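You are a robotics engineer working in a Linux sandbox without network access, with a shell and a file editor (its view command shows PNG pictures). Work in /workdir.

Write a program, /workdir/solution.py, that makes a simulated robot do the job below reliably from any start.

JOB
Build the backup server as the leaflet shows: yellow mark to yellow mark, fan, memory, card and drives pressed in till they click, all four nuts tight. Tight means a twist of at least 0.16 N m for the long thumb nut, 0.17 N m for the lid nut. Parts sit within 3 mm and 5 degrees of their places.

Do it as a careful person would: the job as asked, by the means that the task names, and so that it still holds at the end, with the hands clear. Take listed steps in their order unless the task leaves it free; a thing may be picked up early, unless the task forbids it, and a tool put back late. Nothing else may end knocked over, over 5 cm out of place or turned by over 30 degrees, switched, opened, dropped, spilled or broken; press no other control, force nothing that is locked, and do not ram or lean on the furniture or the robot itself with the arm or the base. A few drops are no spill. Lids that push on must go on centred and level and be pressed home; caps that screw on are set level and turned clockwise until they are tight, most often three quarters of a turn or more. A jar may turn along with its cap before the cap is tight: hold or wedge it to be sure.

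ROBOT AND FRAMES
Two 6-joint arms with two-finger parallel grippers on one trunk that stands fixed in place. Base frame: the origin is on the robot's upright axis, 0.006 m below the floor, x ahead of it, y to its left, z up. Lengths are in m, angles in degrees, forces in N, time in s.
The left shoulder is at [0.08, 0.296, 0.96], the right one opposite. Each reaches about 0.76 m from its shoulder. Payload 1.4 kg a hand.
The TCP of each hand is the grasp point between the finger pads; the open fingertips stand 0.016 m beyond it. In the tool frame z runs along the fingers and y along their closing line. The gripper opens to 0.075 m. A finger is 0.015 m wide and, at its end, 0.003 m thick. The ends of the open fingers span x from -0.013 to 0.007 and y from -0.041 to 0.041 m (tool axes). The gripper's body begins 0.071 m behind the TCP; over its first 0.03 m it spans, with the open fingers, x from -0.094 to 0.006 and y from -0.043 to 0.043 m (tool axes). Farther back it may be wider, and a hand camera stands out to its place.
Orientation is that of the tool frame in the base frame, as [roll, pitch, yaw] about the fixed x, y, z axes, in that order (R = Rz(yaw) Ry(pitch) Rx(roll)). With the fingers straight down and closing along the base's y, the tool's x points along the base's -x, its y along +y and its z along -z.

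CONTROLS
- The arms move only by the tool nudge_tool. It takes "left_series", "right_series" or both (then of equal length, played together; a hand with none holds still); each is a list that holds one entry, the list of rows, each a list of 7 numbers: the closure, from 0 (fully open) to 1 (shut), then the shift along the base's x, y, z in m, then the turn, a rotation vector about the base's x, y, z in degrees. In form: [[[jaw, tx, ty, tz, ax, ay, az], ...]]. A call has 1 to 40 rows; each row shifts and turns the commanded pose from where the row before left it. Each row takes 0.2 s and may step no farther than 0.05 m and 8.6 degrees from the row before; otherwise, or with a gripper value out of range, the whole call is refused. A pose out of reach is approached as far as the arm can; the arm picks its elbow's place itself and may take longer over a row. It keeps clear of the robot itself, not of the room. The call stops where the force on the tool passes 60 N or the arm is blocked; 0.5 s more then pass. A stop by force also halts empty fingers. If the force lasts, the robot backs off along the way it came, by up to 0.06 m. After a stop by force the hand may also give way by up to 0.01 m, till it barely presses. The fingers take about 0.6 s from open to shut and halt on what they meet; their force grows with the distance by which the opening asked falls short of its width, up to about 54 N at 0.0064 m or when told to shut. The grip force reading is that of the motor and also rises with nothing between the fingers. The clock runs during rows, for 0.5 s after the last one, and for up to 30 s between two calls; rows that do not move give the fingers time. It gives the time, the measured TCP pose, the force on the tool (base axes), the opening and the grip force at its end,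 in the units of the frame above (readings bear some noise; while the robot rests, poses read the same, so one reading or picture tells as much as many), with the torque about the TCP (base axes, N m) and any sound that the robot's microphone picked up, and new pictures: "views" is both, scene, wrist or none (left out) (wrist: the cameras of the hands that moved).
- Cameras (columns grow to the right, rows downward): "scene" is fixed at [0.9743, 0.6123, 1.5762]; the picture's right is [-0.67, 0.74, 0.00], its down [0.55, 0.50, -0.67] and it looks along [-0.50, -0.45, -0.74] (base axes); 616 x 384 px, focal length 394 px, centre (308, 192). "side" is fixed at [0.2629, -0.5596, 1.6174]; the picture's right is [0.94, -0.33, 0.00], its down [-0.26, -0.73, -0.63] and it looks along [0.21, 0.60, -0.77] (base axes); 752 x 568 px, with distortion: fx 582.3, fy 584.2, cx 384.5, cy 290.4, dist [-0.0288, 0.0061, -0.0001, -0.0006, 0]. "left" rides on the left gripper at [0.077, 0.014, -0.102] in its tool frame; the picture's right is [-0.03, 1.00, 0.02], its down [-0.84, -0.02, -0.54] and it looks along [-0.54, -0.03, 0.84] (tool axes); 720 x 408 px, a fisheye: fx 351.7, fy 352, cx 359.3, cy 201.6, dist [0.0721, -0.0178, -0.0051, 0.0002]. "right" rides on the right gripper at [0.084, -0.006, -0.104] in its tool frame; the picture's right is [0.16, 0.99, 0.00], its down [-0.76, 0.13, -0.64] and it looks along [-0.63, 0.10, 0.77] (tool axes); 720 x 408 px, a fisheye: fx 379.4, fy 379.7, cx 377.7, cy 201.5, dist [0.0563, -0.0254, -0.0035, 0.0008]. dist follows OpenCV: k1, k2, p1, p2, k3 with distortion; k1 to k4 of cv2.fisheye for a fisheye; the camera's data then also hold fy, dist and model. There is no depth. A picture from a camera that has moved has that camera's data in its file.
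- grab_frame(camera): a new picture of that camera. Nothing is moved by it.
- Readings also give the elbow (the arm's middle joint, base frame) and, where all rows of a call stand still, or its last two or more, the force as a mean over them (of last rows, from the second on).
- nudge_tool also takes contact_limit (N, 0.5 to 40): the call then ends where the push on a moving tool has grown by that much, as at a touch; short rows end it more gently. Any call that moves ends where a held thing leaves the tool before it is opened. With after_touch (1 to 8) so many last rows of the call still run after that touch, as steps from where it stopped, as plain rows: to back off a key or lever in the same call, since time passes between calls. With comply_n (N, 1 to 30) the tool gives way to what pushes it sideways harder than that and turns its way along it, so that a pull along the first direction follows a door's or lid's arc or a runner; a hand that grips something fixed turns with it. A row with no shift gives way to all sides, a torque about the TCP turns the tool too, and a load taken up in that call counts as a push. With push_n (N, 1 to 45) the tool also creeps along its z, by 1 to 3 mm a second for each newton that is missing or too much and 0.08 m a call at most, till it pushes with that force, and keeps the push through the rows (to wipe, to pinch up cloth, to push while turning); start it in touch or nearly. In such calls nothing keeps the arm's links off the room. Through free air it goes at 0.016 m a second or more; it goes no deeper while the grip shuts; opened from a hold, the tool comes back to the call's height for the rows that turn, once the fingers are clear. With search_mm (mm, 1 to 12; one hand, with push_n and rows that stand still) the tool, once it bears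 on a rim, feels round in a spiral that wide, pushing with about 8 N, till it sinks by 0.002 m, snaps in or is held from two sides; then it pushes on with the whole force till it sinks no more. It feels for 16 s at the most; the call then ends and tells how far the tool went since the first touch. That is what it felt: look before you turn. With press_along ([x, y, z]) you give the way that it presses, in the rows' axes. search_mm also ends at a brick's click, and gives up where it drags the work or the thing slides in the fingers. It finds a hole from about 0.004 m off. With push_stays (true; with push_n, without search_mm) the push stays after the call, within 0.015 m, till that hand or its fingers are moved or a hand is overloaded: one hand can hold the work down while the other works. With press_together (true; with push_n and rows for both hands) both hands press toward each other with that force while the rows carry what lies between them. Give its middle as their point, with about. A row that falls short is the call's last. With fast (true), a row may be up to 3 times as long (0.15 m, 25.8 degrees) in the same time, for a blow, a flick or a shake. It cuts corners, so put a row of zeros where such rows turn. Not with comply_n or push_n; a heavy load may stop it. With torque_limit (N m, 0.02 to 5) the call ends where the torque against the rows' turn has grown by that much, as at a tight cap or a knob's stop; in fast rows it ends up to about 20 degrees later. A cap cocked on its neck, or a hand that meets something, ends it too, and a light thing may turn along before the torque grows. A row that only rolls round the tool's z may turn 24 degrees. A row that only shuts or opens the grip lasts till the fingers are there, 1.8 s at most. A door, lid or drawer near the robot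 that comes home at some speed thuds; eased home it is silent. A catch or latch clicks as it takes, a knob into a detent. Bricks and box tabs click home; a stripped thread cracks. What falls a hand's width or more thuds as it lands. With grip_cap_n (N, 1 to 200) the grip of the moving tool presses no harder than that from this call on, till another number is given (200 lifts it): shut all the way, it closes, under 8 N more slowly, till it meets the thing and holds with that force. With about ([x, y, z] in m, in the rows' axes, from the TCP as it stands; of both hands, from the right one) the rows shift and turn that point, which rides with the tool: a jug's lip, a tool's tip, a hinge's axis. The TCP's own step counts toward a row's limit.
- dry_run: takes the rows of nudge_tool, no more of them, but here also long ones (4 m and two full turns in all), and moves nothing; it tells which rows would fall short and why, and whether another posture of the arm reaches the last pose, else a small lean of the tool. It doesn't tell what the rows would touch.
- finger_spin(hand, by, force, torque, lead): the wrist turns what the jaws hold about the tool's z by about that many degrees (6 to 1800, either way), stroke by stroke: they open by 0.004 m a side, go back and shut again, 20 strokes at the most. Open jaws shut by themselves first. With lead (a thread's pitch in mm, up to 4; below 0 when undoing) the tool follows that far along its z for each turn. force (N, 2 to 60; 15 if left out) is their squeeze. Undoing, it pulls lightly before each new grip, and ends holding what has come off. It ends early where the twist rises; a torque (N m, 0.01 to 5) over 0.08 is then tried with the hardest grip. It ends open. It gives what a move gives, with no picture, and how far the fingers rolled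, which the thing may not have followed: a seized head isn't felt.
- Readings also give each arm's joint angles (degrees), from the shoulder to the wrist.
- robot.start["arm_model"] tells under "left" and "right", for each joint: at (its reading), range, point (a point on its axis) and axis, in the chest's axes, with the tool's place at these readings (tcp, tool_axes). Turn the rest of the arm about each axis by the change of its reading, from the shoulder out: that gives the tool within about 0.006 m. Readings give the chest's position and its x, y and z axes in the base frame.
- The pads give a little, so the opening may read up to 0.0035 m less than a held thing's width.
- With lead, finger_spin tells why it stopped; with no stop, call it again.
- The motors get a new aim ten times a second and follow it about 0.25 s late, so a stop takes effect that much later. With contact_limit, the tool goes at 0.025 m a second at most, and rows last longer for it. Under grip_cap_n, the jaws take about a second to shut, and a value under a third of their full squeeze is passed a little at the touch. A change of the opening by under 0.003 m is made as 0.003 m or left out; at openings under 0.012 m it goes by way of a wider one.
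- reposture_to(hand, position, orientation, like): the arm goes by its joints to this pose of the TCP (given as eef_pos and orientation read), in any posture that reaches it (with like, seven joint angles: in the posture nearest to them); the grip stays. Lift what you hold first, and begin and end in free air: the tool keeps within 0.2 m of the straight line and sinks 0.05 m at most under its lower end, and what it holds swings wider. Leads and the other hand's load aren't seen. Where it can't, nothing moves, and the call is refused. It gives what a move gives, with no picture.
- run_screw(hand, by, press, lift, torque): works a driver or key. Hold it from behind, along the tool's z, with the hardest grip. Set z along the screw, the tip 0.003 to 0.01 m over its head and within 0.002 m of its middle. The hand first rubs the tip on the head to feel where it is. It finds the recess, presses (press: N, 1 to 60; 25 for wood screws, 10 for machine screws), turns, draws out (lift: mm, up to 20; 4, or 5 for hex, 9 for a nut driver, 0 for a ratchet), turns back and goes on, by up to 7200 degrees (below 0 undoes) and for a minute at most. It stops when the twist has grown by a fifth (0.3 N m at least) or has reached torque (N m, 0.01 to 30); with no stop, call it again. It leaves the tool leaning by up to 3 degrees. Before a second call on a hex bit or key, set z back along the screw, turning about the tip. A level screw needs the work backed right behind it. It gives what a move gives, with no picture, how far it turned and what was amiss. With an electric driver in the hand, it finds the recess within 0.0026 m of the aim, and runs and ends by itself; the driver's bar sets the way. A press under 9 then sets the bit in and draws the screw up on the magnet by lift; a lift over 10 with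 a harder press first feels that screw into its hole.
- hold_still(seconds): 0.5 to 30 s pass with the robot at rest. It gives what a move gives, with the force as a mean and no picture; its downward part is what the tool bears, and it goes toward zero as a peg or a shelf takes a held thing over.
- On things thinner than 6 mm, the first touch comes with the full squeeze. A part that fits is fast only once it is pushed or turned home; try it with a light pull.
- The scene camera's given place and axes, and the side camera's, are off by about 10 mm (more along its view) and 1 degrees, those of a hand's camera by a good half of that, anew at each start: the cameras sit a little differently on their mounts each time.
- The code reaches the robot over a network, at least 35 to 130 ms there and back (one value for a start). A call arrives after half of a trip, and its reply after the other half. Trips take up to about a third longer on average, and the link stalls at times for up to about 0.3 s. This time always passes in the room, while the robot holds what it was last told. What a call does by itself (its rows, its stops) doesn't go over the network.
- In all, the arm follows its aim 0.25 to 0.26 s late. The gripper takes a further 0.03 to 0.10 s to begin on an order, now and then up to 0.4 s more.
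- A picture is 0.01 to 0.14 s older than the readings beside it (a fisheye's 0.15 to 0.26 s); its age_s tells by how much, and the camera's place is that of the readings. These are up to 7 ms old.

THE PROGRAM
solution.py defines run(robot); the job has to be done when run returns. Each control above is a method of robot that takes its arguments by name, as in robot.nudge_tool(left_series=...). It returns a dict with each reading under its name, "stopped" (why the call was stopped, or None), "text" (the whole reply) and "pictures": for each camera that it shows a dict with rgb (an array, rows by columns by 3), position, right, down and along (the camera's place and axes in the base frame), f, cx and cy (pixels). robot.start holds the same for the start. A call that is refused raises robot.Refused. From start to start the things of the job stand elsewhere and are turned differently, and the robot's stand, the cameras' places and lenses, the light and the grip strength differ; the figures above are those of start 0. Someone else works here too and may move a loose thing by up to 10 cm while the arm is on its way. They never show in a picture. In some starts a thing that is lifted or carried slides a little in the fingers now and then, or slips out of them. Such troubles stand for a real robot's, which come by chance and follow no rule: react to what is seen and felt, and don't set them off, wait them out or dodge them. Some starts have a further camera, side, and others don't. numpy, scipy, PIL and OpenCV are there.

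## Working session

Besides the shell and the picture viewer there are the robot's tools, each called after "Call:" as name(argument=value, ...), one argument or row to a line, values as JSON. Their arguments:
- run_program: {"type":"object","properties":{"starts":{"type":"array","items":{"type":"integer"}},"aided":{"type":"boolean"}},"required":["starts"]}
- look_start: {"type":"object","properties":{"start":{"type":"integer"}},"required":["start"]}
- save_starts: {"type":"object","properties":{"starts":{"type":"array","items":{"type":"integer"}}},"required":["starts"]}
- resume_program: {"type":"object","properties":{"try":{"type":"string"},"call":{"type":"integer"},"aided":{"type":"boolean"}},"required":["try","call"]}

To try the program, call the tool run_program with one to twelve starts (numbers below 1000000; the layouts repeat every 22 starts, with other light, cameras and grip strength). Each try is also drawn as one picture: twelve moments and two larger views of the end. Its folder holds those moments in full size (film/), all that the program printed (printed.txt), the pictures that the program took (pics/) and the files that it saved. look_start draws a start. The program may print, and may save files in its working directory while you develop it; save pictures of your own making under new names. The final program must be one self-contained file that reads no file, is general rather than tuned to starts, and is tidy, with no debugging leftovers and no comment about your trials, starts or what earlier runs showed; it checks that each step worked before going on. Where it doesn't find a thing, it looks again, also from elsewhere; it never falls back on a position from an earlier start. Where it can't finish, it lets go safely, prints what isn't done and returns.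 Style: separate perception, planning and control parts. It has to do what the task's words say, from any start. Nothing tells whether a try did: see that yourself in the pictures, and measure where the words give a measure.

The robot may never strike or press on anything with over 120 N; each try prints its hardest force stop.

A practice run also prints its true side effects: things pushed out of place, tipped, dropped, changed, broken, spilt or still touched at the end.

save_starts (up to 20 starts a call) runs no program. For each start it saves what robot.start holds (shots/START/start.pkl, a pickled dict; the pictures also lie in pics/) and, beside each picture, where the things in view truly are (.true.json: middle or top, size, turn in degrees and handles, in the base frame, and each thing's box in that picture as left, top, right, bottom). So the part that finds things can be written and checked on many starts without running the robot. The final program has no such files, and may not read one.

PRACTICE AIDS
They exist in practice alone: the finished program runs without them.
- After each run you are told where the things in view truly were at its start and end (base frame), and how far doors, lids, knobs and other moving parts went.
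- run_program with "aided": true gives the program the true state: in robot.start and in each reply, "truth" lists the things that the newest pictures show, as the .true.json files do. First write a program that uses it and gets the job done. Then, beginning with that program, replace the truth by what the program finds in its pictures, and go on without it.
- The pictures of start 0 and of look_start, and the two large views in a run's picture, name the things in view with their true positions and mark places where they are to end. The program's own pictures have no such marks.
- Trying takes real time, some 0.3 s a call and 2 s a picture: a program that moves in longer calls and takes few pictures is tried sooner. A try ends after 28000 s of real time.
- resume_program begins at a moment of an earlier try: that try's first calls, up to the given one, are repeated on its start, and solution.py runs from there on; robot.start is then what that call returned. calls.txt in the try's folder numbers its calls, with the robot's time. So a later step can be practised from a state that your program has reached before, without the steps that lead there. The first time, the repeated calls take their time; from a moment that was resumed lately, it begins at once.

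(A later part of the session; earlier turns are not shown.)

```bash
cd /workdir; cat src/e_scene.py src/i_grasps.py
```

```text
# =============================================================================
# Perception: keeping track of the scene
# =============================================================================

TABLE_TOP = Model([box((-12, 1000), 1100, (-100, 0), TABLE)], spacing=500)
LEAFLET = Model([box((x, x + 50), 215, (0, min(x + 55, 285)), WHITE) for x in range(0, 350, 50)], spacing=500)

# How far a thing may have slid unnoticed, by what bears it.
ON_TABLE, AT_REST = doubt((10, 10, 0), (0, 0, 4)), doubt((9, 9, 2), (4, 4, 8))
IN_SEAT, DRAGGED = doubt(3, 4), doubt((15, 15, 0), (0, 0, 14))


class Scene:
    """The arms, the table and the things of the job, kept up to date from readings and pictures."""

    def __init__(self, start):
        self.belief = Belief()
        self.arms = [Arm(self.belief, name, start) for name in ('left', 'right')]
        self.size = Numbers(self.belief, [1.0], [0.045])
        self.table = Node(self.belief, None, shift(z=0.74), doubt((0, 0, 12), 0))
        self.frame = Thing(self.belief, FRAME, self.size)
        self.board = Thing(self.belief, PARTS_BOARD, self.size)
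        self.lid_board = Thing(self.belief, LID_BOARD, Numbers(self.belief, [1.0], [0.045]))
        self.parts = [Thing(self.belief, seat.kind, self.size) for seat in SEATS]
        self.things = [self.frame, self.board, self.lid_board] + self.parts
        self.sink, self.lid = (part for part in self.parts if part.kind in (SINK, LID))
        self.edge, self.leaflet = shift(0.11), shift(2)
        self.false_finds = []
        self.random, self.variety = np.random.default_rng(0), 0.0

    @property
    def scale(self):
        return self.size.values[0]

    def read(self, reply):
        for arm in self.arms:
            arm.read(reply)

    def varied(self, costs):
        """Costs with some chance added, so that what has failed is next tried in another way."""
        return costs + self.variety * self.random.random(np.shape(costs))

    def other(self, arm):
        return self.arms[arm is self.arms[0]]

    def bodies(self, without=()):
        """The table and what is known to be on it or in the hands."""
        things = [thing for thing in self.things if thing.found and thing not in without]
        return [thing.body() for thing in things] + [self.leaflet_body(), Body(TABLE_TOP, self.table.pose @ self.edge, 1.0)]

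    def leaflet_body(self):
        return Body(LEAFLET, self.table.pose @ self.leaflet, 1.0)

    def overhang(self, points):
        """How far points lie beyond the table's near edge."""
        return (self.edge[:3, 3] - points) @ self.edge[:3, 0]

    def clashes(self, thing, lift):
        """Whether a thing, even that much higher, would take up much of the same room as something else."""
        def share_inside(a, b):
            points = carry(inverse(b.pose) @ a.pose, a.model.skin * a.scale) / b.scale
            return np.mean(b.model.distance(points, 0.01) < 2 * MM)

        own = thing.body()._replace(pose=shift(z=lift) @ thing.pose)
        others = [other.body() for other in [self.frame] + self.parts if other.found and other is not thing]
        shares = [max(share_inside(own, other), share_inside(other, own)) for other in others]
        pierced = FRAME.model.distance(carry(inverse(self.frame.pose), [thing.middle]) / self.scale, 0.01)[0] < MM
        return max(shares + [share_inside(own, self.leaflet_body())]) > 0.3 or thing.kind.round and pierced

    def lose(self, part):
        """Has a part looked for anew, by preference elsewhere."""
        self.false_finds.append((part.kind, part.pose[:3, 3]))
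        part.parent = None

    def loose_parts(self):
        return [part for part in self.parts if part.parent in (self.table, self.board)]

    def bearer(self, point):
        """What bears a loose part at a point: the parts board, or else the table."""
        half = PARTS_BOARD.model.corners.max(0) * self.scale - 0.004
        return self.board if self.board.found and (abs(carry(inverse(self.board.pose), point)) < half)[:2].all() else self.table

    def riders(self, thing):
        return [part for part in self.parts if part.parent is thing]

    def landmarks(self):
        """The frame, and the topmost of the large parts built into it."""
        return [self.frame] + [part for part in (self.sink, self.lid) if part.parent is self.frame][-1:]

    def landmarks_near(self, point):
        things = self.frame, self.board, self.lid_board, self.lid
        return [thing for thing in things if thing.parent in (self.table, self.frame) and norm(thing.middle - point) < 0.25]

    def seat_pose(self, seat):
        """Where a part belongs. The fan's seat goes with the heat sink, which has some play."""
        place = shift(*np.array(seat.place) * MM * self.scale)
        if seat.kind is FAN and self.sink.parent is self.frame:
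            place = shift(*self.sink.local[:2, 3], place[2, 3]) @ turn(Z, heading(self.sink.local[:, 0]))
        return self.frame.pose @ place


class Sight:
    """A picture just taken by an arm's camera, to be compared with the scene."""

    def __init__(self, scene, arm, picture):
        self.scene, self.arm, self.view = scene, arm, View(picture)

    def as_seen(self, bodies):
        to_camera = inverse(self.arm.camera.pose)
        return [body._replace(pose=to_camera @ body.pose) for body in bodies]

    @property
    def hands(self):
        return self.as_seen([arm.body() for arm in self.scene.arms])

    @cached_property
    def past_hands(self):
        """The picture, blanked where the hands are in the way."""
        return np.where(self.view.covered(self.hands)[..., None], np.float32(np.nan), self.view.image)

    def expected(self, stride):
        """The depth and the colour that the known things would give the picture."""
        rays = self.view.rays(self.view.grid(stride))
        depth, colours = cast(self.as_seen(self.scene.bodies()) + self.hands, rays.reshape(-1, 3))[:2]
        return depth.astype(np.float32).reshape(rays.shape[:2]), colours.reshape(rays.shape[:2])

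    def relative(self, node, scaled):
        """A node's pose in the camera's axes, and how its look changes with each unknown."""
        camera, origin = self.arm.camera, node.pose[:3, 3]
        pose = inverse(camera.pose) @ node.pose
        slopes = step_axes(camera.pose).T @ (node.slopes(origin) - camera.slopes(origin))
        if scaled:
            slopes[:3, node.size.slots] = -pose[:3, 3:] / node.scale
        return pose, slopes

    def believe(self, node, fit, error, scaled=True):
        """Takes a fit into the belief; the error is that of the model."""
        scale = node.scale if scaled else 1

        def measure():
            pose, slopes = self.relative(node, scaled)
            pose[:3, 3] *= scale / node.scale if scaled else 1
            return step_between(pose, fit.pose), slopes

        information = fit.information @ inverse(np.eye(6) + error @ fit.information)
        self.scene.belief.fuse(measure, information, rounds=3 if norm(measure()[0][:3]) > 4 * MM else 1)

    def fit_fingers(self):
        """Learns how the camera sits on the hand."""
        error = doubt(0.4, 0.15)
        covariance = self.scene.belief.doubt(self.relative(self.arm.tool, False)[1]) + error
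        hand, = self.as_seen([self.arm.body()])
        start = rough_fit(self.view, hand, [], self.view.image, covariance)
        fit = fine_fit(self.view, hand._replace(pose=start), [], hand.pose, covariance)
        if fit.score > 0.65:
            self.believe(self.arm.tool, fit, error, scaled=False)
        return fit

    def model_error(self, thing):
        """How far a fit may be off because edges lie a little otherwise than modelled: most of all in depth."""
        middle, radius = carry(inverse(self.arm.camera.pose), thing.middle), thing.kind.model.radius
        blur = (0.2 * MM + 0.0007 * norm(middle)) / radius
        return doubt(0.2, np.degrees(0.6 * blur)) + np.pad(np.outer(middle, middle) * blur ** 2, (0, 3))

    def fit(self, thing, leeway=None):
        """Looks for a thing near where it is believed to be, or a leeway (its parent's axes) farther."""
        covariance = self.scene.belief.doubt(self.relative(thing, True)[1]) + doubt(0.3, 0.2)
        if leeway is not None:
            axes = step_axes(inverse(self.arm.camera.pose) @ thing.base)
            covariance = covariance + axes @ leeway @ axes.T
        body, *others, table = self.as_seen([thing.body()] + self.scene.bodies(without=[thing]))
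        others.append(table._replace(pose=table.pose @ shift(z=-0.03)))
        start = rough_fit(self.view, body, others, self.past_hands, covariance)
        return fine_fit(self.view, body._replace(pose=start), others + self.hands, body.pose, covariance + self.model_error(thing))

    def take(self, thing, fit):
        """Believes a fit that is good enough, and tells whether it was. A black thing shows few of its edges."""
        good = fit.score > (0.36 if thing.kind is FAN else 0.5)
        if good:
            self.believe(thing, fit, self.model_error(thing))
        return good


def match(sights, thing, leeway=None):
    """How well a thing can be fitted to the pictures, counting each by how much of it shows."""
    fits = [sight.fit(thing, leeway) for sight in sights]
    return np.average([0.5] + [fit.score for fit in fits], weights=[10] + [min(fit.count, 100) for fit in fits])


def catch_slip(sights, arm):
    """Tries the load slid and swung far between the pads, and keeps that if it looks clearly better."""
    thing, local = arm.load, arm.load.local
    trials = [(-match(sights, thing, arm.slip(1)) - 0.1, local)]
    slips = (0, 0), (0, 0.012), *pairs((-36, -24, -12, 12, 24, 36), [0])
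    for swing, slide in slips if trials[0][0] > -0.85 else []:
        thing.local = shift(*slide * arm.tool.pose[2, :3] * (-1, 0, -1)) @ turned_about(local, PADS, Y, swing)
        trials.append((-match(sights, thing, arm.slip(1.5 if swing else 3)), thing.local))
    thing.local = cheapest([(-0.55, local)] + trials)[1]
    if thing.local is not local:
        thing.loosen(arm.slip(2))


def catch_drag(sights, thing):
    """Tries a thing dragged far over the table, and tells whether it then shows well."""
    found = match(sights, thing, DRAGGED) > 0.58
    if found:
        thing.loosen(DRAGGED)
    return found and any([sight.take(thing, sight.fit(thing)) for sight in sights])


def track(sights, thing):
    """Brings a thing's pose up to date, and tells whether it was seen. It may have slid on what bears it."""
    scene = sights[0].scene
    leeway = IN_SEAT if thing.parent is scene.frame else AT_REST if thing in scene.parts else ON_TABLE
    for arm in scene.arms:
        if arm.load is thing:
            catch_slip(sights, arm)
            leeway = arm.slip(1)
    fits = [(sight.fit(thing, leeway), sight.fit(thing), sight) for sight in sights]
    if any(moved.score > max(fit.score, 0.53) + 0.07 and moved.count > max(0.7 * fit.count, 25) for moved, fit, _ in fits):
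        thing.loosen(leeway)
    fits.sort(key=lambda row: -row[0].score * min(row[0].count, 100))
    return any([sight.take(thing, sight.fit(thing)) for *_, sight in fits]) or thing is scene.frame and catch_drag(sights, thing)


# =============================================================================
# Planning: grasps
# =============================================================================

# Tool poses in a thing's axes, the widths between the fingers, and how much worse than the best each is.
Grasps = namedtuple('Grasps', 'poses widths costs')
Hold = namedtuple('Hold', 'arm pose width')
APPROACH = 0.035
PICK_SPREAD, RELEASE_SPREAD = 0.016, 0.007
THIN = MEMORY, CARD
ON_EDGE = *THIN, DRIVE


@lru_cache(maxsize=None)
def grasps_of(arm, kind, scale):
    """All the ways in which the hand can close on a kind of thing."""
    rows = []
    for (middle, width, line, bites, cost), sign, lean in pairs(kind.pinches, SIDES, range(-180, 180, 10)):
        along = turn(line, lean)[:3, :3] @ (-X if line is Z else -Z)
        for rank, bite in enumerate(bites):
            pose = shift(*np.array(middle) * scale * MM + along * (bite * MM - FINGER_REACH))
            pose[:3, :3] = np.array([np.cross(sign * line, along), sign * line, along]).T
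            if sign > 0 or not kind.round:
                rows.append((pose, width * scale * MM, cost + 0.5 * rank))
    poses, widths, costs = map(np.array, zip(*rows))
    body = [Body(kind.model, np.eye(4), scale)]
    free = hand_gaps(arm, poses, widths + 3 * MM, body) > -0.5 * MM
    for back in 0.5 * APPROACH, APPROACH:
        free &= hand_gaps(arm, poses @ shift(z=-back), widths + PICK_SPREAD, body) > 0
    return Grasps(poses[free], widths[free], costs[free])


def crowding_costs(arm, poses, costs, openings, bodies, squeeze=0.0):
    """The costs of tool poses (any array of them), raised by how little room there is to come to them."""
    openings, costs = np.broadcast_to(openings, poses.shape[:-2]), costs + np.zeros(poses.shape[:-2])
    for back in 0, 0.7 * APPROACH:
        left = np.isfinite(costs)
        costs[left] += np.where(hand_gaps(arm, poses[left] @ shift(z=-back), openings[left], bodies) > -squeeze, 0, np.inf)
    left = np.isfinite(costs)
    costs[left] += np.logaddexp(0, -hand_gaps(arm, poses[left], openings[left], bodies, 0.16) / (2.5 * MM))
    return costs


def holding_costs(arm, poses, openings, bodies, rise, squeeze=0.0):
    """How awkward tool poses are to come to, to close or open at, and to rise from."""
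    costs = strain(arm, poses) + 0.3 * (strain(arm, poses @ shift(z=-APPROACH), 0.2) + strain(arm, shift(z=rise) @ poses, 0.2))
    return crowding_costs(arm, poses, costs, openings, bodies + [OFF_LIMITS], squeeze)


def slant(poses):
    """How far the fingers are from pointing straight down, in degrees."""
    return np.degrees(np.arccos(np.clip(-poses[..., 2, 2], -1, 1)))


def grasps_for(arm, thing):
    return grasps_of(arm, thing.kind, round(thing.scale * 50) / 50)


def present_hold(arm):
    return Hold(arm, inverse(arm.load.local), arm.opening + 2 * MM)


def twins_of(thing):
    """The turns that leave a thing as it is; a round one's begin where its y is level."""
    up = thing.pose[2, :3]
    return thing.kind.twins @ turn(Z, heading(up) if thing.kind.round else 0)


def squared(kind, local):
    """The pose, in the tool's axes, that a part takes when the pads close on it at a slant."""
    faces = local[:3, :3] * np.sign(local[1, :3])
    face = unit(Y - local[1, 2] * local[:3, 2]) if kind.round else faces[:, faces[1].argmax()]
    pinched = PADS if abs(face @ local[:3, 2]) > 0.7 else PADS - face * ((PADS - local[:3, 3]) @ face)
    return shift(y=-pinched[1]) @ turned_about(local, pinched, unit(np.cross(face, Y)), angle_between(face, Y))


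def opening_for(width):
    return np.minimum(1.15 * width + PICK_SPREAD, FULL_OPENING)


def pick_costs(scene, arm, part, without=()):
    """For each grasp the cost of taking the part from where it lies, and the tool's pose in the part's axes.

    Where the arm cannot come square to the part, it may come tipped or turned a little: the part then gives."""
    grasps, bodies = grasps_for(arm, part), scene.bodies(without=[part, *without])
    costs, poses = np.full(len(grasps.costs), np.inf), grasps.poses.copy()
    pads = part.pose @ twins_of(part)[:, None] @ grasps.poses @ shift(*PADS)
    stiffness = 2.5 if part.kind in ON_EDGE else 0.7
    skews = sorted((stiffness * ((tip / 8) ** 2 + (twist / 9) ** 2), tip, twist) for tip, twist in pairs(range(-24, 25, 8), range(-24, 25, 12)))
    for extra, tip, twist in skews:
        if costs.min() > extra + 2:
            trials = turn(Z, twist) @ pads @ turn(X, tip)
            trials[..., 3] = pads[..., 3]
            trials = trials @ shift(*-PADS)
            found = holding_costs(arm, trials, opening_for(grasps.widths), bodies, 0.035) + np.square(slant(trials) / 60) + extra
            better = found.min(0) < costs
            costs[better], poses[better] = found.min(0)[better], inverse(part.pose) @ trials[found.argmin(0), range(len(costs))][better]
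    return scene.varied(costs + grasps.costs), poses


def leverage_costs(seat, poses):
    """How much worse a part goes into its seat with each grasp than with one straight over its middle."""
    off_centre = norm(carry(poses, [FINGERTIPS])[:, 0, :2])
    below_rim = np.maximum(seat.depth - carry(poses, BLADE_CORNERS)[..., 2].min(1) / MM, 0)
    pressing = (off_centre / 0.024) ** (4 if seat.kind in THIN else 2) + np.square(below_rim)
    return np.square(slant(poses) / 18) + seat.clicks * pressing


def seat_costs(scene, arm, part, seat, poses, widths):
    """For each twin of the part and each grasp the cost of putting the part into the seat."""
    tools = scene.seat_pose(seat) @ part.kind.twins[:, None] @ poses
    costs = holding_costs(arm, tools, widths + RELEASE_SPREAD, scene.bodies(without=[part]), (seat.depth + 15) * MM, 3 * MM)
    return costs + leverage_costs(seat, poses)


def widest_stroke(scene, nut, seat):
    """The hold on a nut, and the falling angles about its stud, with which a hand can turn it farthest at a go."""
    bodies, pinch = scene.bodies(without=[nut]), nut.kind.pinches[0]
    angles, options = np.arange(720, 0, -15), []
    for arm, lean in pairs(scene.arms, (0, 8, 16, 25, 34)):
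        tips = (pinch.middle[2] * scene.scale - pinch.bites[0]) * MM
        hold = Hold(arm, shift(z=tips) @ turn(Y, 180 - lean) @ shift(z=-FINGER_REACH), pinch.width * scene.scale * MM)
        poses = scene.seat_pose(seat) @ turn(Z, angles) @ hold.pose
        costs, own = holding_costs(arm, poses, hold.width + PICK_SPREAD, bodies, 0.01), scene.varied(lean / 8)
        for first, last in itertools.combinations(range(len(angles)), 2):
            options.append((own + costs[first:last + 1].sum() / 3 - (last - first), hold, angles[first:last + 1]))
    cost, hold, angles = cheapest(options)
    if not np.isfinite(cost):
        raise Setback(f'no hand can turn the {nut.kind.name}')
    return hold, angles


def touch_on(scene, part, seat, aside=np.zeros(3)):
    """The hold in which shut fingertips stand best on the top of a part, crosswise if it is narrow."""
    top = shift(*aside + part.kind.model.corners[:, 2].max() * scene.scale * Z)
    poses = top @ turn(Z, range(0, 360, 15))[:, None] @ turn(Y, range(150, 211, 10)) @ shift(z=-FINGER_REACH)
    poses, bodies = poses.reshape(-1, 4, 4), scene.bodies(without=[part])
    costs = np.array([holding_costs(arm, part.pose @ poses, 0.0, bodies, 0.02) for arm in scene.arms])
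    costs += np.square(slant(poses) / 12) + 2 * np.square(poses[:, :3, 0] @ unit(np.array(seat.slot, float)))
    if not np.isfinite(costs.min()):
        raise Setback(f'no hand gets to the top of the {part.kind.name}')
    side, index = np.unravel_index(costs.argmin(), costs.shape)
    return Hold(scene.arms[side], poses[index], 0.0)
```

```bash
cd /workdir; cat src/j_itinerary.py src/k_frame.py; sed -n 1,40p src/h_paths.py
```

```text
# =============================================================================
# Planning: a part's way to its seat, by way of the table or the other hand if need be
# =============================================================================

DETOUR = 6.0
SEAT, STAND, LAY, HAND_OVER = 'seat', 'stand', 'lay', 'hand over'
# The cost of the whole way, the hold it begins with, what is done first, and with which twin, resting pose or hold.
Move = namedtuple('Move', 'cost hold action target')
DETOURS = {STAND: (SINK, FAN, LID, THUMB_NUT, LID_NUT), LAY: (THUMB_NUT, LID_NUT), HAND_OVER: (PROCESSOR, SINK, FAN, *ON_EDGE)}
AROUND_HAND = np.moveaxis(np.mgrid[-160:170:6, -110:110:6, -290:80:6], 0, -1).astype(np.float32) * MM


def reach_costs(arm, places):
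    """How awkward it is to take hold of something at each of these places from above."""
    tilts = np.arange(0, 60, 8)
    poses = turn(Z, heading((places - arm.linkage.root).T))[:, None] @ turn(Y, 180 - tilts)
    poses[..., :3, 3] = places[:, None] + 0.04 * Z
    return (strain(arm, poses) + np.square(tilts / 16)).min(1)


def resting_poses(scene, part, giver, takers, bodies, lie):
    """Poses in which the giver can leave a part in the open for one of the takers, and how cramped each is."""
    def disc(radius):
        return cv2.getStructuringElement(cv2.MORPH_ELLIPSE, (2 * int(radius / CELL) + 1,) * 2)

    heights, outline = ground(bodies, CHART + scene.table.pose[:3, 3]), carry(lie, part.kind.model.skin) * (1, 1, 0)
    level = cv2.morphologyEx(heights, cv2.MORPH_GRADIENT, disc(min(outline.max(0)[:2].min(), 0.05) + 0.02)) < 1.5 * MM
    server = [thing.body() for thing in (scene.frame, scene.lid) if thing.found and thing is not part]
    floor = (heights < scene.table.pose[2, 3] + 0.01) & (ground(server, CHART) == 0) & (scene.overhang(CHART) < 0)
    if scene.lid.parent is scene.frame:
        floor |= abs(heights - scene.lid.pose[2, 3]) < 6 * MM
    aside, boards = CHART @ scene.edge[:3, 1], [thing.middle @ scene.edge[:3, 1] for thing in scene.things[:3] if thing.found]
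    cells = 3 * np.argwhere((level & floor & (aside > min(boards) - 0.1) & (aside < max(boards) + 0.1))[::3, ::3])
    places = (CHART + heights[..., None] * Z)[tuple(cells.T)]
    turns = turn(Z, range(0, 360, 15))
    feet = places[:, None, None] + carry(turns, thinned(outline, 0.012))
    under = np.ravel_multi_index(np.rint((feet - CHART[0, 0]) / CELL).astype(int).T[:2], heights.shape, 'clip').T
    costs = np.exp(np.minimum(scene.overhang(feet).max(-1) / 0.012 + 3, 9))
    for margin, weight in (0.01, 3000), (0.028, 80), (0.055, 25):
        costs += weight * np.maximum(cv2.dilate(heights, disc(margin)).ravel()[under].max(-1) - places[:, 2:] - MM, 0)
    taking = np.min([reach_costs(arm, places) + grasps.costs.min() for arm, grasps in takers.items()], 0)
    chosen = []
    for index in np.argsort(costs.min(1) + taking + 0.4 * reach_costs(giver, places))[:400]:
        if len(chosen) < 10 and all(norm(places[index] - places[other]) > 0.035 for other in chosen):
            chosen.append(index)
    if not chosen:
        raise Setback(f'there is no room to set the {part.kind.name} down')
    poses = np.array([shift(*places[index]) for index in chosen])[:, None] @ turns @ lie
    return poses.reshape(-1, 4, 4), costs[chosen].ravel()


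def set_down_costs(scene, arm, part, poses, widths, takers, bodies, lie=np.eye(4)):
    """For each grasp the least cost of leaving the part for one of the takers' grasps, and the resting pose for that."""
    rests, costs = resting_poses(scene, part, arm, takers, bodies, lie)
    taking = []
    for taker, (grasps, spans, onward) in takers.items():
        onward = onward + np.square(slant(lie @ grasps) / 60)
        best = np.argsort(onward)[:16]
        taking.append(onward[best] + holding_costs(taker, rests[:, None] @ grasps[best], opening_for(spans[best]), bodies, 0.035))
    costs = scene.varied(costs + np.hstack(taking).min(1))
    rests, costs = (array[costs <= costs.min() + 12] for array in (rests, costs))
    costs = costs[:, None] + holding_costs(arm, rests[:, None] @ poses, widths + PICK_SPREAD, bodies, 0.025, MM)
    return costs.min(0) + np.square(slant(lie @ poses) / 40), rests[costs.argmin(0)]


def grasps_all_round(arm, part):
    """The grasps on a part; those on a round one from four sides."""
    (poses, widths, costs), sides = grasps_for(arm, part), turn(Z, range(0, 360, 90 if part.kind.round else 360))
    return Grasps((sides[:, None] @ poses).reshape(-1, 4, 4), *np.tile([widths, costs], len(sides)))


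@lru_cache(maxsize=None)
def room_round(arm):
    """The gap to the half-open hand, at each point of a grid in the tool's axes."""
    room = np.ones(AROUND_HAND.shape[:3], np.float32)
    for sphere in hand_spheres(arm, 24).astype(np.float32):
        room = np.minimum(room, norm(AROUND_HAND - sphere[:3]) - 1.35 * sphere[3])
    return room


def meeting_poses(scene):
    """Poses, turned every way, that a part may have between the two hands."""
    random, poses = np.random.default_rng(0), np.tile(np.eye(4), (6000, 1, 1))
    poses[:, :3, :3] = Rotation.from_quat(random.standard_normal((len(poses), 4))).as_matrix()
    poses[:, :3, 3] = random.uniform((0.3, -0.1, 0.17), (0.48, 0.1, 0.26), (len(poses), 3))
    return scene.table.pose @ poses


def meeting_ease(scene, arm, poses):
    """How easily (0 to 1) the arm holds a part, for each grasp and each meeting pose."""
    meetings = meeting_poses(scene)
    costs = [strain(arm, meetings @ pose) + 0.3 * strain(arm, meetings @ (pose @ shift(z=-APPROACH))) for pose in poses]
    return np.exp(-0.6 * np.float32(costs))


def meeting_pose(scene, giving, taking):
    """Where a part can best pass from one hold to the other, if anywhere."""
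    holds, bodies = (giving, taking), scene.bodies(without=[giving.arm.load]) + [OFF_LIMITS]
    ease = np.prod([meeting_ease(scene, hold.arm, [hold.pose])[0] for hold in holds], 0)
    for pose in meeting_poses(scene)[np.argsort(-ease)[:min(np.count_nonzero(ease), 60)]]:
        a, b = (arm_spheres(arm, arm.linkage.angles_for(pose @ grasp @ [shift(), shift(z=-APPROACH)]), opening_for(width), False)
                for arm, grasp, width in holds)
        if gaps(np.hstack([a, b]), bodies).min() > 0.02 and sphere_gaps(a, b[0]).min() > 0:
            return pose
    return None


class Itinerary:
    """What it costs to get a part into a seat from any grasp: at once, by setting it down, or by handing it over."""

    def __init__(self, scene, part, seat):
        self.scene, self.part, self.seat = scene, part, seat
        self.grasps, self.direct = {arm: grasps_all_round(arm, part) for arm in scene.arms}, {}
        for arm in scene.arms:
            poses, widths, costs = grasps_for(arm, part)
            self.direct[arm] = np.resize(self.seating(arm, poses, widths)[0] + costs, len(self.grasps[arm].costs))
        self.least = min(costs.min() for costs in self.direct.values())

    def seating(self, arm, poses, widths):
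        """For each grasp the cost of seating the part with it, and the twin of the seat for that."""
        costs = seat_costs(self.scene, arm, self.part, self.seat, poses, widths)
        return costs.min(0), self.part.kind.twins[costs.argmin(0)]

    @cached_property
    def ease(self):
        return {arm: meeting_ease(self.scene, arm, grasps.poses) for arm, grasps in self.grasps.items()}

    def handovers(self, arm, poses, ease):
        """The cost of passing the part from each of these grasps to each of the other hand's."""
        other, rows = self.scene.other(arm), []
        for pose in poses:
            spheres = placed(hand_spheres(other, 24), inverse(pose) @ self.grasps[other].poses)
            cells = np.moveaxis(spheres[..., :3] - AROUND_HAND[0, 0, 0], -1, 0) / (6 * MM)
            rows.append((map_coordinates(room_round(arm), cells, order=1, cval=1) - 1.35 * spheres[..., 3]).min(1))
        choice = ease @ self.ease[other].T
        costs = DETOUR + 8 * np.exp(-np.array(rows) / (7 * MM)) + 1 / (choice + 0.01)
        return np.where((np.array(rows) > 3 * MM) & (choice > 0.1), costs, np.inf)

    @cached_property
    def relayed(self):
        """For each grasp the cost of getting to the seat with up to two handovers."""
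        left, right = self.scene.arms
        links, costs = self.handovers(left, self.grasps[left].poses, self.ease[left]), self.direct
        for _ in range(2):
            onward = {left: (links + costs[right]).min(1), right: (links.T + costs[left]).min(1)}
            costs = {arm: np.minimum(self.direct[arm], self.grasps[arm].costs + onward[arm]) for arm in onward}
        return costs

    def handing_over(self, arm, poses, widths):
        """For each grasp the cost of getting to the seat by way of the other hand, and that hand's hold."""
        other = self.scene.other(arm)
        costs = self.handovers(arm, poses, meeting_ease(self.scene, arm, poses)) + self.relayed[other]
        return costs.min(1), [Hold(other, self.grasps[other].poses[k], self.grasps[other].widths[k]) for k in costs.argmin(1)]

    def standing(self, arm, poses, widths):
        """For each grasp the cost of getting to the seat by standing the part somewhere, and the resting pose."""
        takers = {taker: grasps._replace(costs=self.direct[taker] + DETOUR) for taker, grasps in self.grasps.items()}
        return set_down_costs(self.scene, arm, self.part, poses, widths, takers, self.scene.bodies(without=[self.part]))

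    def laying(self, arm, poses, widths):
        """The same for a nut that is first laid on its side, so that it can be taken at a slant and then stood up."""
        part, onward = self.part, self.least + 2 * DETOUR + 4
        takers = {taker: grasps._replace(costs=np.where(abs(slant(grasps.poses) - 45) < 6, grasps.costs + onward, np.inf))
                  for taker, grasps in self.grasps.items()}
        radius, _, length = part.kind.model.corners.max(0) * part.scale
        lie, spins = shift(-length / 2, 0, radius) @ turn(Y, 90), turn(Z, -heading(poses[:, :3, 2].T))
        costs, rests = set_down_costs(self.scene, arm, part, spins @ poses, widths, takers, self.scene.bodies(without=[part]), lie)
        return costs, rests @ spins

    def moves(self, action, arm, grasps):
        """The moves of one sort from these grasps, the best first."""
        poses, widths, costs = grasps
        held = inverse([squared(self.part.kind, local) for local in inverse(poses)])
        onward = {SEAT: self.seating, STAND: self.standing, LAY: self.laying, HAND_OVER: self.handing_over}[action]
        further, targets = onward(arm, held, widths)
        for k in np.argsort(costs + further)[:min(np.isfinite(costs + further).sum(), 12)]:
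            if action != HAND_OVER or meeting_pose(self.scene, Hold(arm, held[k], widths[k]), targets[k]) is not None:
                yield Move(costs[k] + further[k], Hold(arm, poses[k], widths[k]), action, targets[k])

    def best_move(self, starts):
        """The best first move from any of these grasps, given for each arm."""
        moves = [Move(np.inf, None, None, None)]
        floor = self.least + min((grasps.costs.min() for grasps in starts.values()), default=np.inf)
        for (action, detours), arm in pairs(((SEAT, 0), (STAND, 1.2), (HAND_OVER, 2), (LAY, 3)), starts):
            if cheapest(moves).cost > floor + detours * DETOUR and (action == SEAT or self.part.kind in DETOURS[action]):
                moves += itertools.islice(self.moves(action, arm, starts[arm]), 1)
        return cheapest(moves)

    def best_hold(self):
        """The hold that is best in the seat itself."""
        arm = min(self.direct, key=lambda arm: self.direct[arm].min())
        best = self.scene.varied(self.direct[arm]).argmin()
        return Hold(arm, self.grasps[arm].poses[best], self.grasps[arm].widths[best])

    def from_rest(self):
        starts = {}
        for arm in self.scene.arms:
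            costs, poses = pick_costs(self.scene, arm, self.part)
            able = np.isfinite(costs)
            if able.any():
                starts[arm] = Grasps(poses[able], grasps_for(arm, self.part).widths[able], costs[able])
        return self.best_move(starts)

    def from_hold(self, hold):
        return self.best_move({hold.arm: Grasps(hold.pose[None], np.array([hold.width]), np.zeros(1))})


# =============================================================================
# Planning: where the frame and the parts board have to stand
# =============================================================================

FRAME_BLOCK = Model([box(130, 98, (0, 110), BLACK)], spacing=500)
HOPELESS = 45.0


def footprint_gaps(thing, poses, body):
    """How far, seen from above, an oblong thing at each of the poses stays from a body (below 0: overlap)."""
    half = thing.kind.model.corners.max(0) * thing.scale
    hull = ConvexHull(carry(body.pose, body.model.corners * body.scale)[:, :2])
    own = carry(poses, [half * (a, b, 0) for a, b in pairs(SIDES, SIDES)])[..., :2]
    theirs = carry(inverse(poses), np.pad(hull.points[hull.vertices], ((0, 0), (0, 1))))
    return np.maximum((own @ hull.equations[:, :2].T + hull.equations[:, 2]).min(-2).max(-1),
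                      (np.maximum(theirs.min(-2), -theirs.max(-2)) - half)[..., :2].max(-1))


def least_costs(poses, choices):
    """For each pose of a thing the cost of the best choice: an arm, tool poses in the thing's axes, and their own costs."""
    least = np.full(len(poses), HOPELESS)
    for arm, tools, costs in choices:
        for tool, cost in zip(tools[costs < HOPELESS], costs[costs < HOPELESS]):
            better = least > cost
            least[better] = np.minimum(least[better], cost + 1.6 * strain(arm, poses[better] @ tool))
    return least


def building_costs(scene, seat, poses):
    """How awkward a seat is to fill with the frame at each of these poses."""
    part, choices = scene.parts[SEATS.index(seat)], []
    server = [scene.frame, *scene.riders(scene.frame)]
    for arm in scene.arms:
        grasps, widths, costs = grasps_for(arm, part)
        fetching = DETOUR * (1 if part.kind in DETOURS[STAND] else 2)
        if part.found and len(part.kind.twins) == 1:
            fetching = np.minimum(pick_costs(scene, arm, part, server)[0], fetching)
        elif part.middle[1] * arm.side > 0:
            fetching = 0
        costs = costs + fetching + leverage_costs(seat, grasps) * (4 if part.kind.round else 1)
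        tools = scene.seat_pose(seat) @ part.kind.twins[::3 if part.kind.round else 1, None] @ grasps
        costs = crowding_costs(arm, tools, costs, widths + RELEASE_SPREAD, [thing.body() for thing in server], 3 * MM)
        choices.append((arm, inverse(scene.frame.pose) @ shift(z=0.01) @ tools, costs))
    return least_costs(poses, choices)


def fetching_costs(scene, part, poses):
    """How awkward a part is to take with the parts board at each of these poses, be it on the board or behind it."""
    if part.parent is scene.board:
        itineraries, choices = [Itinerary(scene, part, seat) for seat in SEATS if seat.kind is part.kind], []
        for arm in scene.arms:
            grasps = grasps_all_round(arm, part).poses
            onward = np.mean([np.minimum(way.direct[arm], 2 * DETOUR + min(way.least, 15)) for way in itineraries], 0)
            choices.append((arm, part.local @ grasps, onward + np.square(slant(part.pose @ grasps) / 25)))
        return least_costs(poses, choices)
    arm, riders = scene.arms[int(part.middle[1] < 0)], scene.riders(scene.board)
    costs, grasps = pick_costs(scene, arm, part, riders)
    tools = scene.board.pose @ inverse(poses) @ part.pose @ grasps[costs.argmin()]
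    hindered = hand_gaps(arm, tools, FULL_OPENING, [rider.body() for rider in riders]) < 0.015
    return np.minimum(np.where(hindered, pick_costs(scene, arm, part)[0].min(), costs.min()), HOPELESS)


def swept(way):
    """The poses all along a way over the table."""
    legs = [between(a, b, int(norm(step_between(a, b) * (1, 1, 0, 0, 0, 0.15)) / 0.012) + 1) for a, b in zip(way, way[1:])]
    return np.concatenate(legs)


def in_the_way(scene, way):
    """The loose parts that the frame would run into, or end up crowding."""
    def crowded(part):
        room = footprint_gaps(scene.frame, np.array([way[0], *swept(way)]), part.body())
        return room.min() < min(room[0] - 2 * MM, 0.018 if part.parent is scene.table else 0.003)

    return [part for part in scene.loose_parts() if part is not scene.lid and crowded(part)]


def sliding_ways(scene, thing, obstacles, overhang, costs_at):
    """Poses through which a thing can slide to where it costs less, the best first, with how the cost changes."""
    cells, start = np.moveaxis(np.mgrid[-24:11, -16:17, -18:19], 0, -1), (24, 16, 18)
    poses = turn(Z, 6 * cells[..., 2]) @ thing.pose
    poses[..., :3, 3] = thing.pose[:3, 3] + cells * (0.01, 0.01, 0)
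    room = np.min([footprint_gaps(thing, poses, other.body()) for other in obstacles if other.found], 0, initial=NEAR)
    safety = np.minimum(overhang - scene.overhang(carry(poses, thing.kind.model.corners * thing.scale)).max(-1),
                        footprint_gaps(thing, poses, scene.leaflet_body()) - 0.012)
    tolls = np.where(safety > min(safety[start] - MM, 0), 0.25 * np.exp(-room / (5 * MM)), np.inf)
    neighbours = np.moveaxis(np.mgrid[-1:2, -1:2, -1:2], 0, -1)
    strides, efforts = 0.12 * norm(neighbours * (1, 1, 3)), np.where(cells.any(-1), np.inf, 0)
    for _ in range(45):
        efforts = np.minimum(efforts, tolls + grey_erosion(efforts, structure=-strides, mode='nearest'))
    goals = np.argwhere((efforts < HOPELESS) & (room > 0.003) & (safety > 0) & (cells.sum(-1) % 2 == 1))
    staying, *costs = costs_at(np.array([thing.pose, *poses[tuple(goals.T)]]))
    changes = costs + efforts[tuple(goals.T)] - staying
    for index in np.argsort(changes):
        path = [goals[index]]
        while tuple(path[-1]) != start:
            options = np.clip(path[-1] + neighbours[strides > 0], 0, np.array(efforts.shape) - 1)
            path.append(options[(efforts[tuple(options.T)] + strides[strides > 0]).argmin()])
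        yield changes[index], [thing.pose] + [poses[tuple(cell)] for cell in path[:-1:2][::-1]]


def first_leg(way):
    """As much of a way as the hands can do in one hold."""
    turns = np.abs([np.degrees(step_between(way[0], pose)[5]) for pose in way])
    return way if turns.max() < 50 else way[:np.argmax(turns > turns.max() / 2 - 4) + 1]


def frame_way(scene, stage):
    """The frame's way to where the arms do this stage best, and the later ones well; none if it stands well enough."""
    def costs_at(poses):
        return sum((1 if seat in stage else 0.5) * building_costs(scene, seat, poses) for seat in SEATS[SEATS.index(stage[0]):])

    ways = itertools.islice(sliding_ways(scene, scene.frame, (scene.board, scene.lid_board, scene.lid), -0.012, costs_at), 40)
    return cheapest([(-4, []), *((cost + sum(2 if part.kind.round else 4 for part in in_the_way(scene, way)), way)
                                 for cost, way in ways)])[1]


def board_way(scene, seats):
    """The parts board's way to where the parts for these seats are within easy reach; none if they are."""
    board = scene.board
    parts = [part for part in scene.loose_parts() if any(part.kind is seat.kind for seat in seats)]
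    obstacles = [thing for thing in scene.things if thing.parent is scene.table and thing is not board]
    handles = [(arm, *sliding_grasps(scene, arm, board)[::2]) for arm in scene.arms]

    def costs_at(poses):
        upheaval = 15 * norm((poses - board.pose)[:, :3, 3]) + 6 * norm((poses - board.pose)[:, :3, 0])
        return upheaval + 0.5 * least_costs(poses, handles) + sum(fetching_costs(scene, part, poses) for part in parts)

    return cheapest([(-6, []), *itertools.islice(sliding_ways(scene, board, obstacles, 0.06, costs_at), 1)])[1]


def way_aside(scene, part, way, hold=None):
    """The hold (unless it is given) and the resting pose with which a part is best put out of the frame's way."""
    bodies = scene.bodies(without=[part]) + [Body(FRAME_BLOCK, pose, scene.scale) for pose in swept(way)[::-4]]
    options, takers = [(np.inf, None, None)], {arm: grasps_all_round(arm, part) for arm in scene.arms}
    takers = {arm: grasps._replace(costs=grasps.costs + slant(grasps.poses) / 15) for arm, grasps in takers.items()}
    for arm in [hold.arm] if hold else scene.arms:
        costs, poses = (np.zeros(1), hold.pose[None]) if hold else pick_costs(scene, arm, part)
        best = np.argsort(costs)[:20]
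        widths = np.array([hold.width]) if hold else grasps_for(arm, part).widths[best]
        onward, rests = set_down_costs(scene, arm, part, poses[best], widths, takers, bodies)
        options += [(cost, Hold(arm, *grasp), rest) for cost, rest, *grasp in zip(costs[best] + onward, rests, poses[best], widths)]
    cost, hold, rest = cheapest(options)
    if not np.isfinite(cost):
        raise Setback(f'the {part.kind.name} cannot be put out of the way')
    return hold, rest


def sliding_grasps(scene, arm, thing):
    """The grasps on the frame's posts or the parts board's block, as far as what rides on the thing leaves room."""
    poses, widths, _ = grasps_for(arm, thing)
    poses, riders = poses.copy(), [part.body() for part in scene.riders(thing)]
    poses[:, :2, 3] *= thing.scale / (round(thing.scale * 50) / 50)
    costs = crowding_costs(arm, thing.pose @ poses, np.square((slant(poses) - 15) / 35), widths + 2 * PICK_SPREAD, riders)
    return Grasps(poses, widths, costs)


def sliding_holds(scene, thing, way):
    """Holds by which a thing can be slid all along a way: the frame by two posts, the board by its block."""
    bodies, options = scene.bodies(without=[thing, *scene.riders(thing)]), []
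    for arm in scene.arms:
        poses, widths, costs = sliding_grasps(scene, arm, thing)
        costs = scene.varied(costs + holding_costs(arm, np.array(way)[:, None] @ poses, widths + 2 * PICK_SPREAD, bodies, 0.03).max(0))
        options.append([(costs[k], Hold(arm, poses[k], widths[k])) for k in np.argsort(costs)[:40] if np.isfinite(costs[k])])
    if thing is scene.board and any(options):
        return [cheapest(sum(options, []))[1]]

    def cost(choice):
        (left_cost, left), (right_cost, right) = choice
        return left_cost + right_cost + 10 * abs((way[0] @ (left.pose + right.pose))[1, 3] / 2 - way[0][1, 3])

    for (_, left), (_, right) in sorted(pairs(*options), key=cost):
        if norm(step_between(left.pose, right.pose)[:3]) > 0.1:
            spheres = (arm_spheres(arm, arm.linkage.angles_for(way @ pose), 0.04) for arm, pose, _ in (left, right))
            if min(sphere_gaps(a[None], b + (0, 0, 0, 0.01))[0] for a, b in zip(*spheres)) >= NEAR:
                return [left, right]
    raise Setback(f'no hand gets a hold on the {thing.kind.name}')


# =============================================================================
# Planning: room for the hands, and ways between poses
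# =============================================================================

class Setback(Exception):
    """A step has not worked, or can't be done as things stand."""


class Lost(Setback):
    """The server is not where it was believed to be."""

    def __init__(self):
        super().__init__('the server frame has to be found anew')


NEAR = 0.025
TRUNK = box((-200, 125), 240, (0, 1050), ROOM)
LEFT_WALL = box((-200, 900), (680, 800), (0, 1500), ROOM)
OFF_LIMITS = Body(Model([TRUNK, LEFT_WALL], spacing=500), np.eye(4), 1.0)


@lru_cache(maxsize=None)
def hand_spheres(arm, opening, swelling=0.04):
    """Spheres (x, y, z, radius) that fill the hand at an opening in mm, swollen away from the fingertips."""
    edges = hand_model(arm.side, opening).points / MM
    tips = edges[:, 2] > -8
    rows = [(*point, 0) for point in np.vstack([thinned(edges[tips], 5), thinned(edges[~tips], 12)])]
    filling = ((-5, 3, -5, 3), (-6, 5, -20, 5), (-22, 3, -20, 3), (-5, 9, -36, 8), (-22, 6, -36, 5),
               (-38, 4, -40, 3), (-4, 13, -54, 11), (-20, 13, -56, 9), (-3, 12, -71, 12))
    rows += [(x, a * (y + opening / 2), z, radius) for (x, y, z, radius), a in pairs(filling, SIDES)]
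    rows += [(x, y, -82, 12) for x, y in pairs(np.linspace(-85, -2, 6), np.linspace(-34, 34, 5))]
    rows += [(-44, 0, z, radius) for z, radius in ((-120, 48), (-165, 42), (-200, 42))]
    lens = carry(arm.camera.local, [(a * 0.012, 0, -0.014) for a in SIDES]) / MM
    rows += [(*point, 22) for point in lens] + [(x, 0, -120, 20) for x in (20, 50)]
    rows = np.array(rows) * MM
    rows[:, 3] += swelling * np.minimum(FINGER_REACH - rows[:, 2], 0.1)
    return rows
```

```bash
cd /workdir/dev; cat logs.py; cat q4.py; grep -n "def raised" -A14 ../src/h_paths.py; grep -n "force\|torque" ../src/d_belief.py; grep -n "^SEATS\|^STAGES\|^SLOTS\|^BAYS\|Seat(" ../src/b_models.py
```

```text
# dev logging by wrapping
def wrap(cls,name):
    def deco(f):
        old=getattr(cls,name); setattr(cls,name,lambda s,*a,**k:f(s,lambda:old(s,*a,**k),*a,**k))
    return deco
D.o=[]; D.bear=[]; D.pics=True
def short(th): return th.kind.name.split()[-1][:5]
@wrap(Sight,'believe')
def _(s,go,node,f,*a,**k):
    if isinstance(node,Thing): D.o.append('%s:%s %.2f/%d d%.1f'%(s.arm.name[0],short(node),f.score,f.count,norm(sb(s.relative(node,1)[0],f.pose)[:3])))
    return go()
@wrap(Rig,'sights')
def _(s,go,arms):
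    D.sights=go(); pickle.dump(s.scene,open('sc_%d.pkl'%D.n,'wb')); return D.sights
@wrap(Rig,'look')
def _(s,go,arms,things):
    D.o=[]; r=go(); say('  #%d look'%D.n,*D.o,*['MISS '+short(t) for t in things if t not in r])
    for si in D.sights: cv2.imwrite('o_%d%s.jpg'%(D.n,si.arm.name[0]),overlay(si,[t for t in things if t.found],k=2)[...,::-1])
    return r
def mmdeg(o): return np.r_[o[:3]*1e3,np.degrees(o[3:])].round(1)
def true_off(sc,part,seat):
    try: return (true_rel(sc,part)-np.r_[seat.place,0,0]).round(1)
    except Exception: return None
def flush():
    if D.bear:
        with open('rub.txt','a') as f: print('#%d'%D.n,'\n',np.array2string(np.array(D.bear).round(1).T,max_line_width=400),file=f)
        say('     strokes',len(D.bear),'z',' '.join('%.1f'%b[2] for b in D.bear)); D.bear=[]
@wrap(Fitting,'look')
def _(s,go):
    flush(); b=mmdeg(s.offset()); r=go(); say('     was',b[:3],'est',mmdeg(s.offset()),'true',true_off(s.scene,s.part,s.seat)); return r
@wrap(Fitting,'bear')
def _(s,go,aim,force):
    go(); D.bear.append(np.r_[mmdeg(s.offset()),aim[:2]*1e3,force[:2],s.arm.force[2]])
@wrap(Hands,'watch')
def _(s,go,arm,points):
    t=time.process_time(); r=go(); e=arm.camera.pose[:3,3]-points.mean(0); o=s.scene.other(arm).camera.pose[:3,3]-points.mean(0)
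    say('  vantage',r,'el %.0f d %.2f apart %.0f cpu %.1f'%(90-angle_between(e,Z),norm(e),angle_between(e,o),time.process_time()-t)); return r
@wrap(Hands,'grip')
def _(s,go,hold,part):
    say('  miss',sb(part.pose@hold.pose,hold.arm.tool.pose).round(1)); go(); say('  width %.1f/%.1f'%(hold.arm.opening*1e3,hold.width*1e3),D.last[hold.arm.name+'_gripper_force'])
@wrap(Rig,'lead')
def _(s,go,paths,stride=0,force=np.zeros(3),*a,**k):
    r=go()
    if norm(force)>8:
        for arm,p in paths.items(): say('     press',force[2],sb(p[-1],arm.tool.pose).round(1),arm.force)
    return r
@wrap(Spanner,'twist')
def _(s,go,angles,**k):
    T0=s.arm.torque[2]; r=go(); say('     twist %.0f'%np.ptp(angles),'T %.2f>%.2f'%(T0,r),'lag',sb(s.tool_at(angles[-1]),s.arm.tool.pose).round(1),'h %.1f'%(s.height*1e3),'grip',D.last[s.arm.name+'_gripper_force'],'t',D.t); return r
_print=print
def print(*a,**k):
    if k: return _print(*a,**k)
    flush(); say('!! #%d'%D.n,*a)
    if isinstance(sys.exc_info()[1],ValueError): say('!! TRACE',traceback.format_exc())
    if not a[0].startswith('Setback'): _print(*a)
def gs(h): return '%s(lean %.0f off %.0f wedge %.0f)'%(h.arm.name[0],slant(h.pose),1e3*norm(carry(h.pose,FINGERTIPS)[:2]),90-angle_between(h.pose[:3,1],Z))
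def true_err(sc,th):
    try:
        f=[t for t in D.truth if t['name']=='server frame'][0]; G=true_poses(f,FRAME,f['size'][0]/.26)[0]@inverse(sc.frame.pose); m=carry(G,th.middle)
        t=min((t for t in D.truth if t['name'].endswith(th.kind.name)),key=lambda t:norm(m-t['centre'])); return round(1e3*norm((m-t['centre'])[:2])),round(angle_between(th.pose[:3,2],Z)),t['tilt']
    except Exception: return 999,0,0
@wrap(Job,'look_round')
def _(s,go):
    go(); E={t:true_err(s.scene,t) if t.found else None for t in s.scene.things}; say('* survey #%d scale %.3f'%(D.n,s.scene.scale),*['%s:%s'%(short(t),e) for t,e in E.items() if not e or e[0]>12 or abs(e[1]-e[2])>9]); checkpoint(s,'survey')
@wrap(Job,'persist')
def _(s,go,step,*a,**k):
    i=step==s.install; n=SEATS.index(a[0]) if i else step.__name__; say('* STEP' if i else '  step',n,a[0].kind.name if i else ''); r=go(); checkpoint(s,'p%s'%n); return r
@wrap(Job,'inspect')
def _(s,go,seat,arms):
    p=s.placed[seat]
    try: go()
    finally:
        if seat in s.placed: say('* => %s est %.1f %.1f %.1f'%(short(p),*np.array(s.errors(seat))*(1e3,1e3,1)),'true',true_off(s.scene,p,seat),'click',seat in s.clicked)
@wrap(Hands,'pick')
def _(s,go,hold,part): say('* pick #%d'%D.n,short(part),gs(hold),'slant %.0f'%slant(part.pose@hold.pose)); go(); say('  in hand',sb(inverse(hold.pose),part.local).round(1))
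@wrap(Hands,'hand_over')
def _(s,go,arm,t): say('* hand over #%d'%D.n,gs(t)); go(); say('  in hand',sb(inverse(t.pose),t.arm.load.local).round(1))
@wrap(Hands,'set_down')
def _(s,go,arm,rest): p=arm.load; go(); say('* set down #%d'%D.n,rest[:3,3],'off',sb(rest,p.pose)[:3].round(),true_err(s.scene,p))
@wrap(Hands,'slide')
def _(s,go,th,way): go(); say('* slid #%d'%D.n,short(th),*[np.r_[p[:2,3],heading(p[:,0])] for p in(way[0],way[-1])],'off',sb(way[-1],th.pose).round()[[0,1,5]])
@wrap(Hands,'press_on')
def _(s,go,*a): r=go(); say('  pressed #%d'%D.n,s.rig.clicked,'hindered'*r); return r
@wrap(Fitting,'come_over')
def _(s,go): go(); checkpoint((D.job,s),'ov%d'%SEATS.index(s.seat))
@wrap(Job,'build')
def _(s,go): D.job=s; go()
FAST=eval(open('/workdir/dev/fast.txt').read())
@wrap(Job,'screw_down')
def _(s,go,seat):
    if SEATS.index(seat) not in FAST: go()
@wrap(Job,'is_home')
def _(s,go,seat): return go() or SEATS.index(seat) in FAST
from e2 import *
for run,n in (('018_start100',410),('018_start100',429),('018_start100',434),('018_start89',308),('018_start89',309),('018_start89',310),('018_start89',374),('018_start105',850),('018_start89',398),('018_start89',439)):
  for k,sc,S in looks(run,n,n):
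    h=heading(sc.frame.pose[:,0]); m=match(S,sc.frame,DRAGGED); r=track(S,sc.frame)
    print(run,k,'%.2f'%m,r,'%.0f -> %.0f'%(h,heading(sc.frame.pose[:,0])),[t['yaw'] for t in D.truth if t['name']=='server frame'])
129:def raised(arm, pose, height, reserve=1.0):
130-    """The pose that much higher, tilted or drawn in as little as the arm needs to get there."""
131-    away = outward(arm, pose[:3, 3])
132-    choices = sorted(pairs((0, 6, -6, 12, -12, 20, -20, 35), (0, 0.015, 0.04, 0.09)), key=lambda c: abs(c[0]) + 400 * c[1])
133-    for tilt, pull in choices:
134-        result = shift(*Z * height - away * pull) @ turned_about(pose, pose[:3, 3], np.cross(away, Z), tilt)
135-        if np.isfinite(strain(arm, result, reserve)):
136-            return result
137-    return pose
138-
139-
140-def joint_line(arm, start, end, stride):
141-    """Angles from start (left out) to end, in steps that move the hand by about the stride."""
142-    steps = steps_through(arm.linkage.forward(np.linspace(start, end, 7))[0])
143-    count = int(6 * max(norm(steps[:, :3]).max(), 0.2 * norm(steps[:, 3:]).max()) / stride) + 1
234:        self.force, self.torque = np.array(reply[self.name + '_ft_force']), np.array(reply[self.name + '_wrist_torque'])
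140:SEATS = [Seat(PROCESSOR, (-20, 0, 18), 2.5, 5),
141:         Seat(SINK, (-20, 0, 22.4), 14.5, 10),
142:         *(Seat(THUMB_NUT, (-20 + a * 44, 0, 26.5), 11, 8.3) for a in SIDES),
143:         Seat(FAN, (-20, 0, 43.4), 4, 2.8, True),
144:         *(Seat(MEMORY, (-20, a * 60, 13.4), 8.6, 7.3, True, (66.5, 0, 0)) for a in SIDES),
145:         Seat(CARD, (-103, 0, 13.4), 8.6, 7.3, True, (0, 20, 0)),
146:         *(Seat(DRIVE, (x, 0, 12), 30, 24, True, (0, 50, 0)) for x in (72, 102)),
147:         Seat(LID, (0, 0, 96), 13, 3),
148:         *(Seat(LID_NUT, (a * 120, a * 88, 100), 9.6, 7.5) for a in SIDES)]
149:STAGES = COOLING, SLOTS, BAYS, CLOSING = SEATS[:5], SEATS[5:8], SEATS[8:10], SEATS[10:]
```

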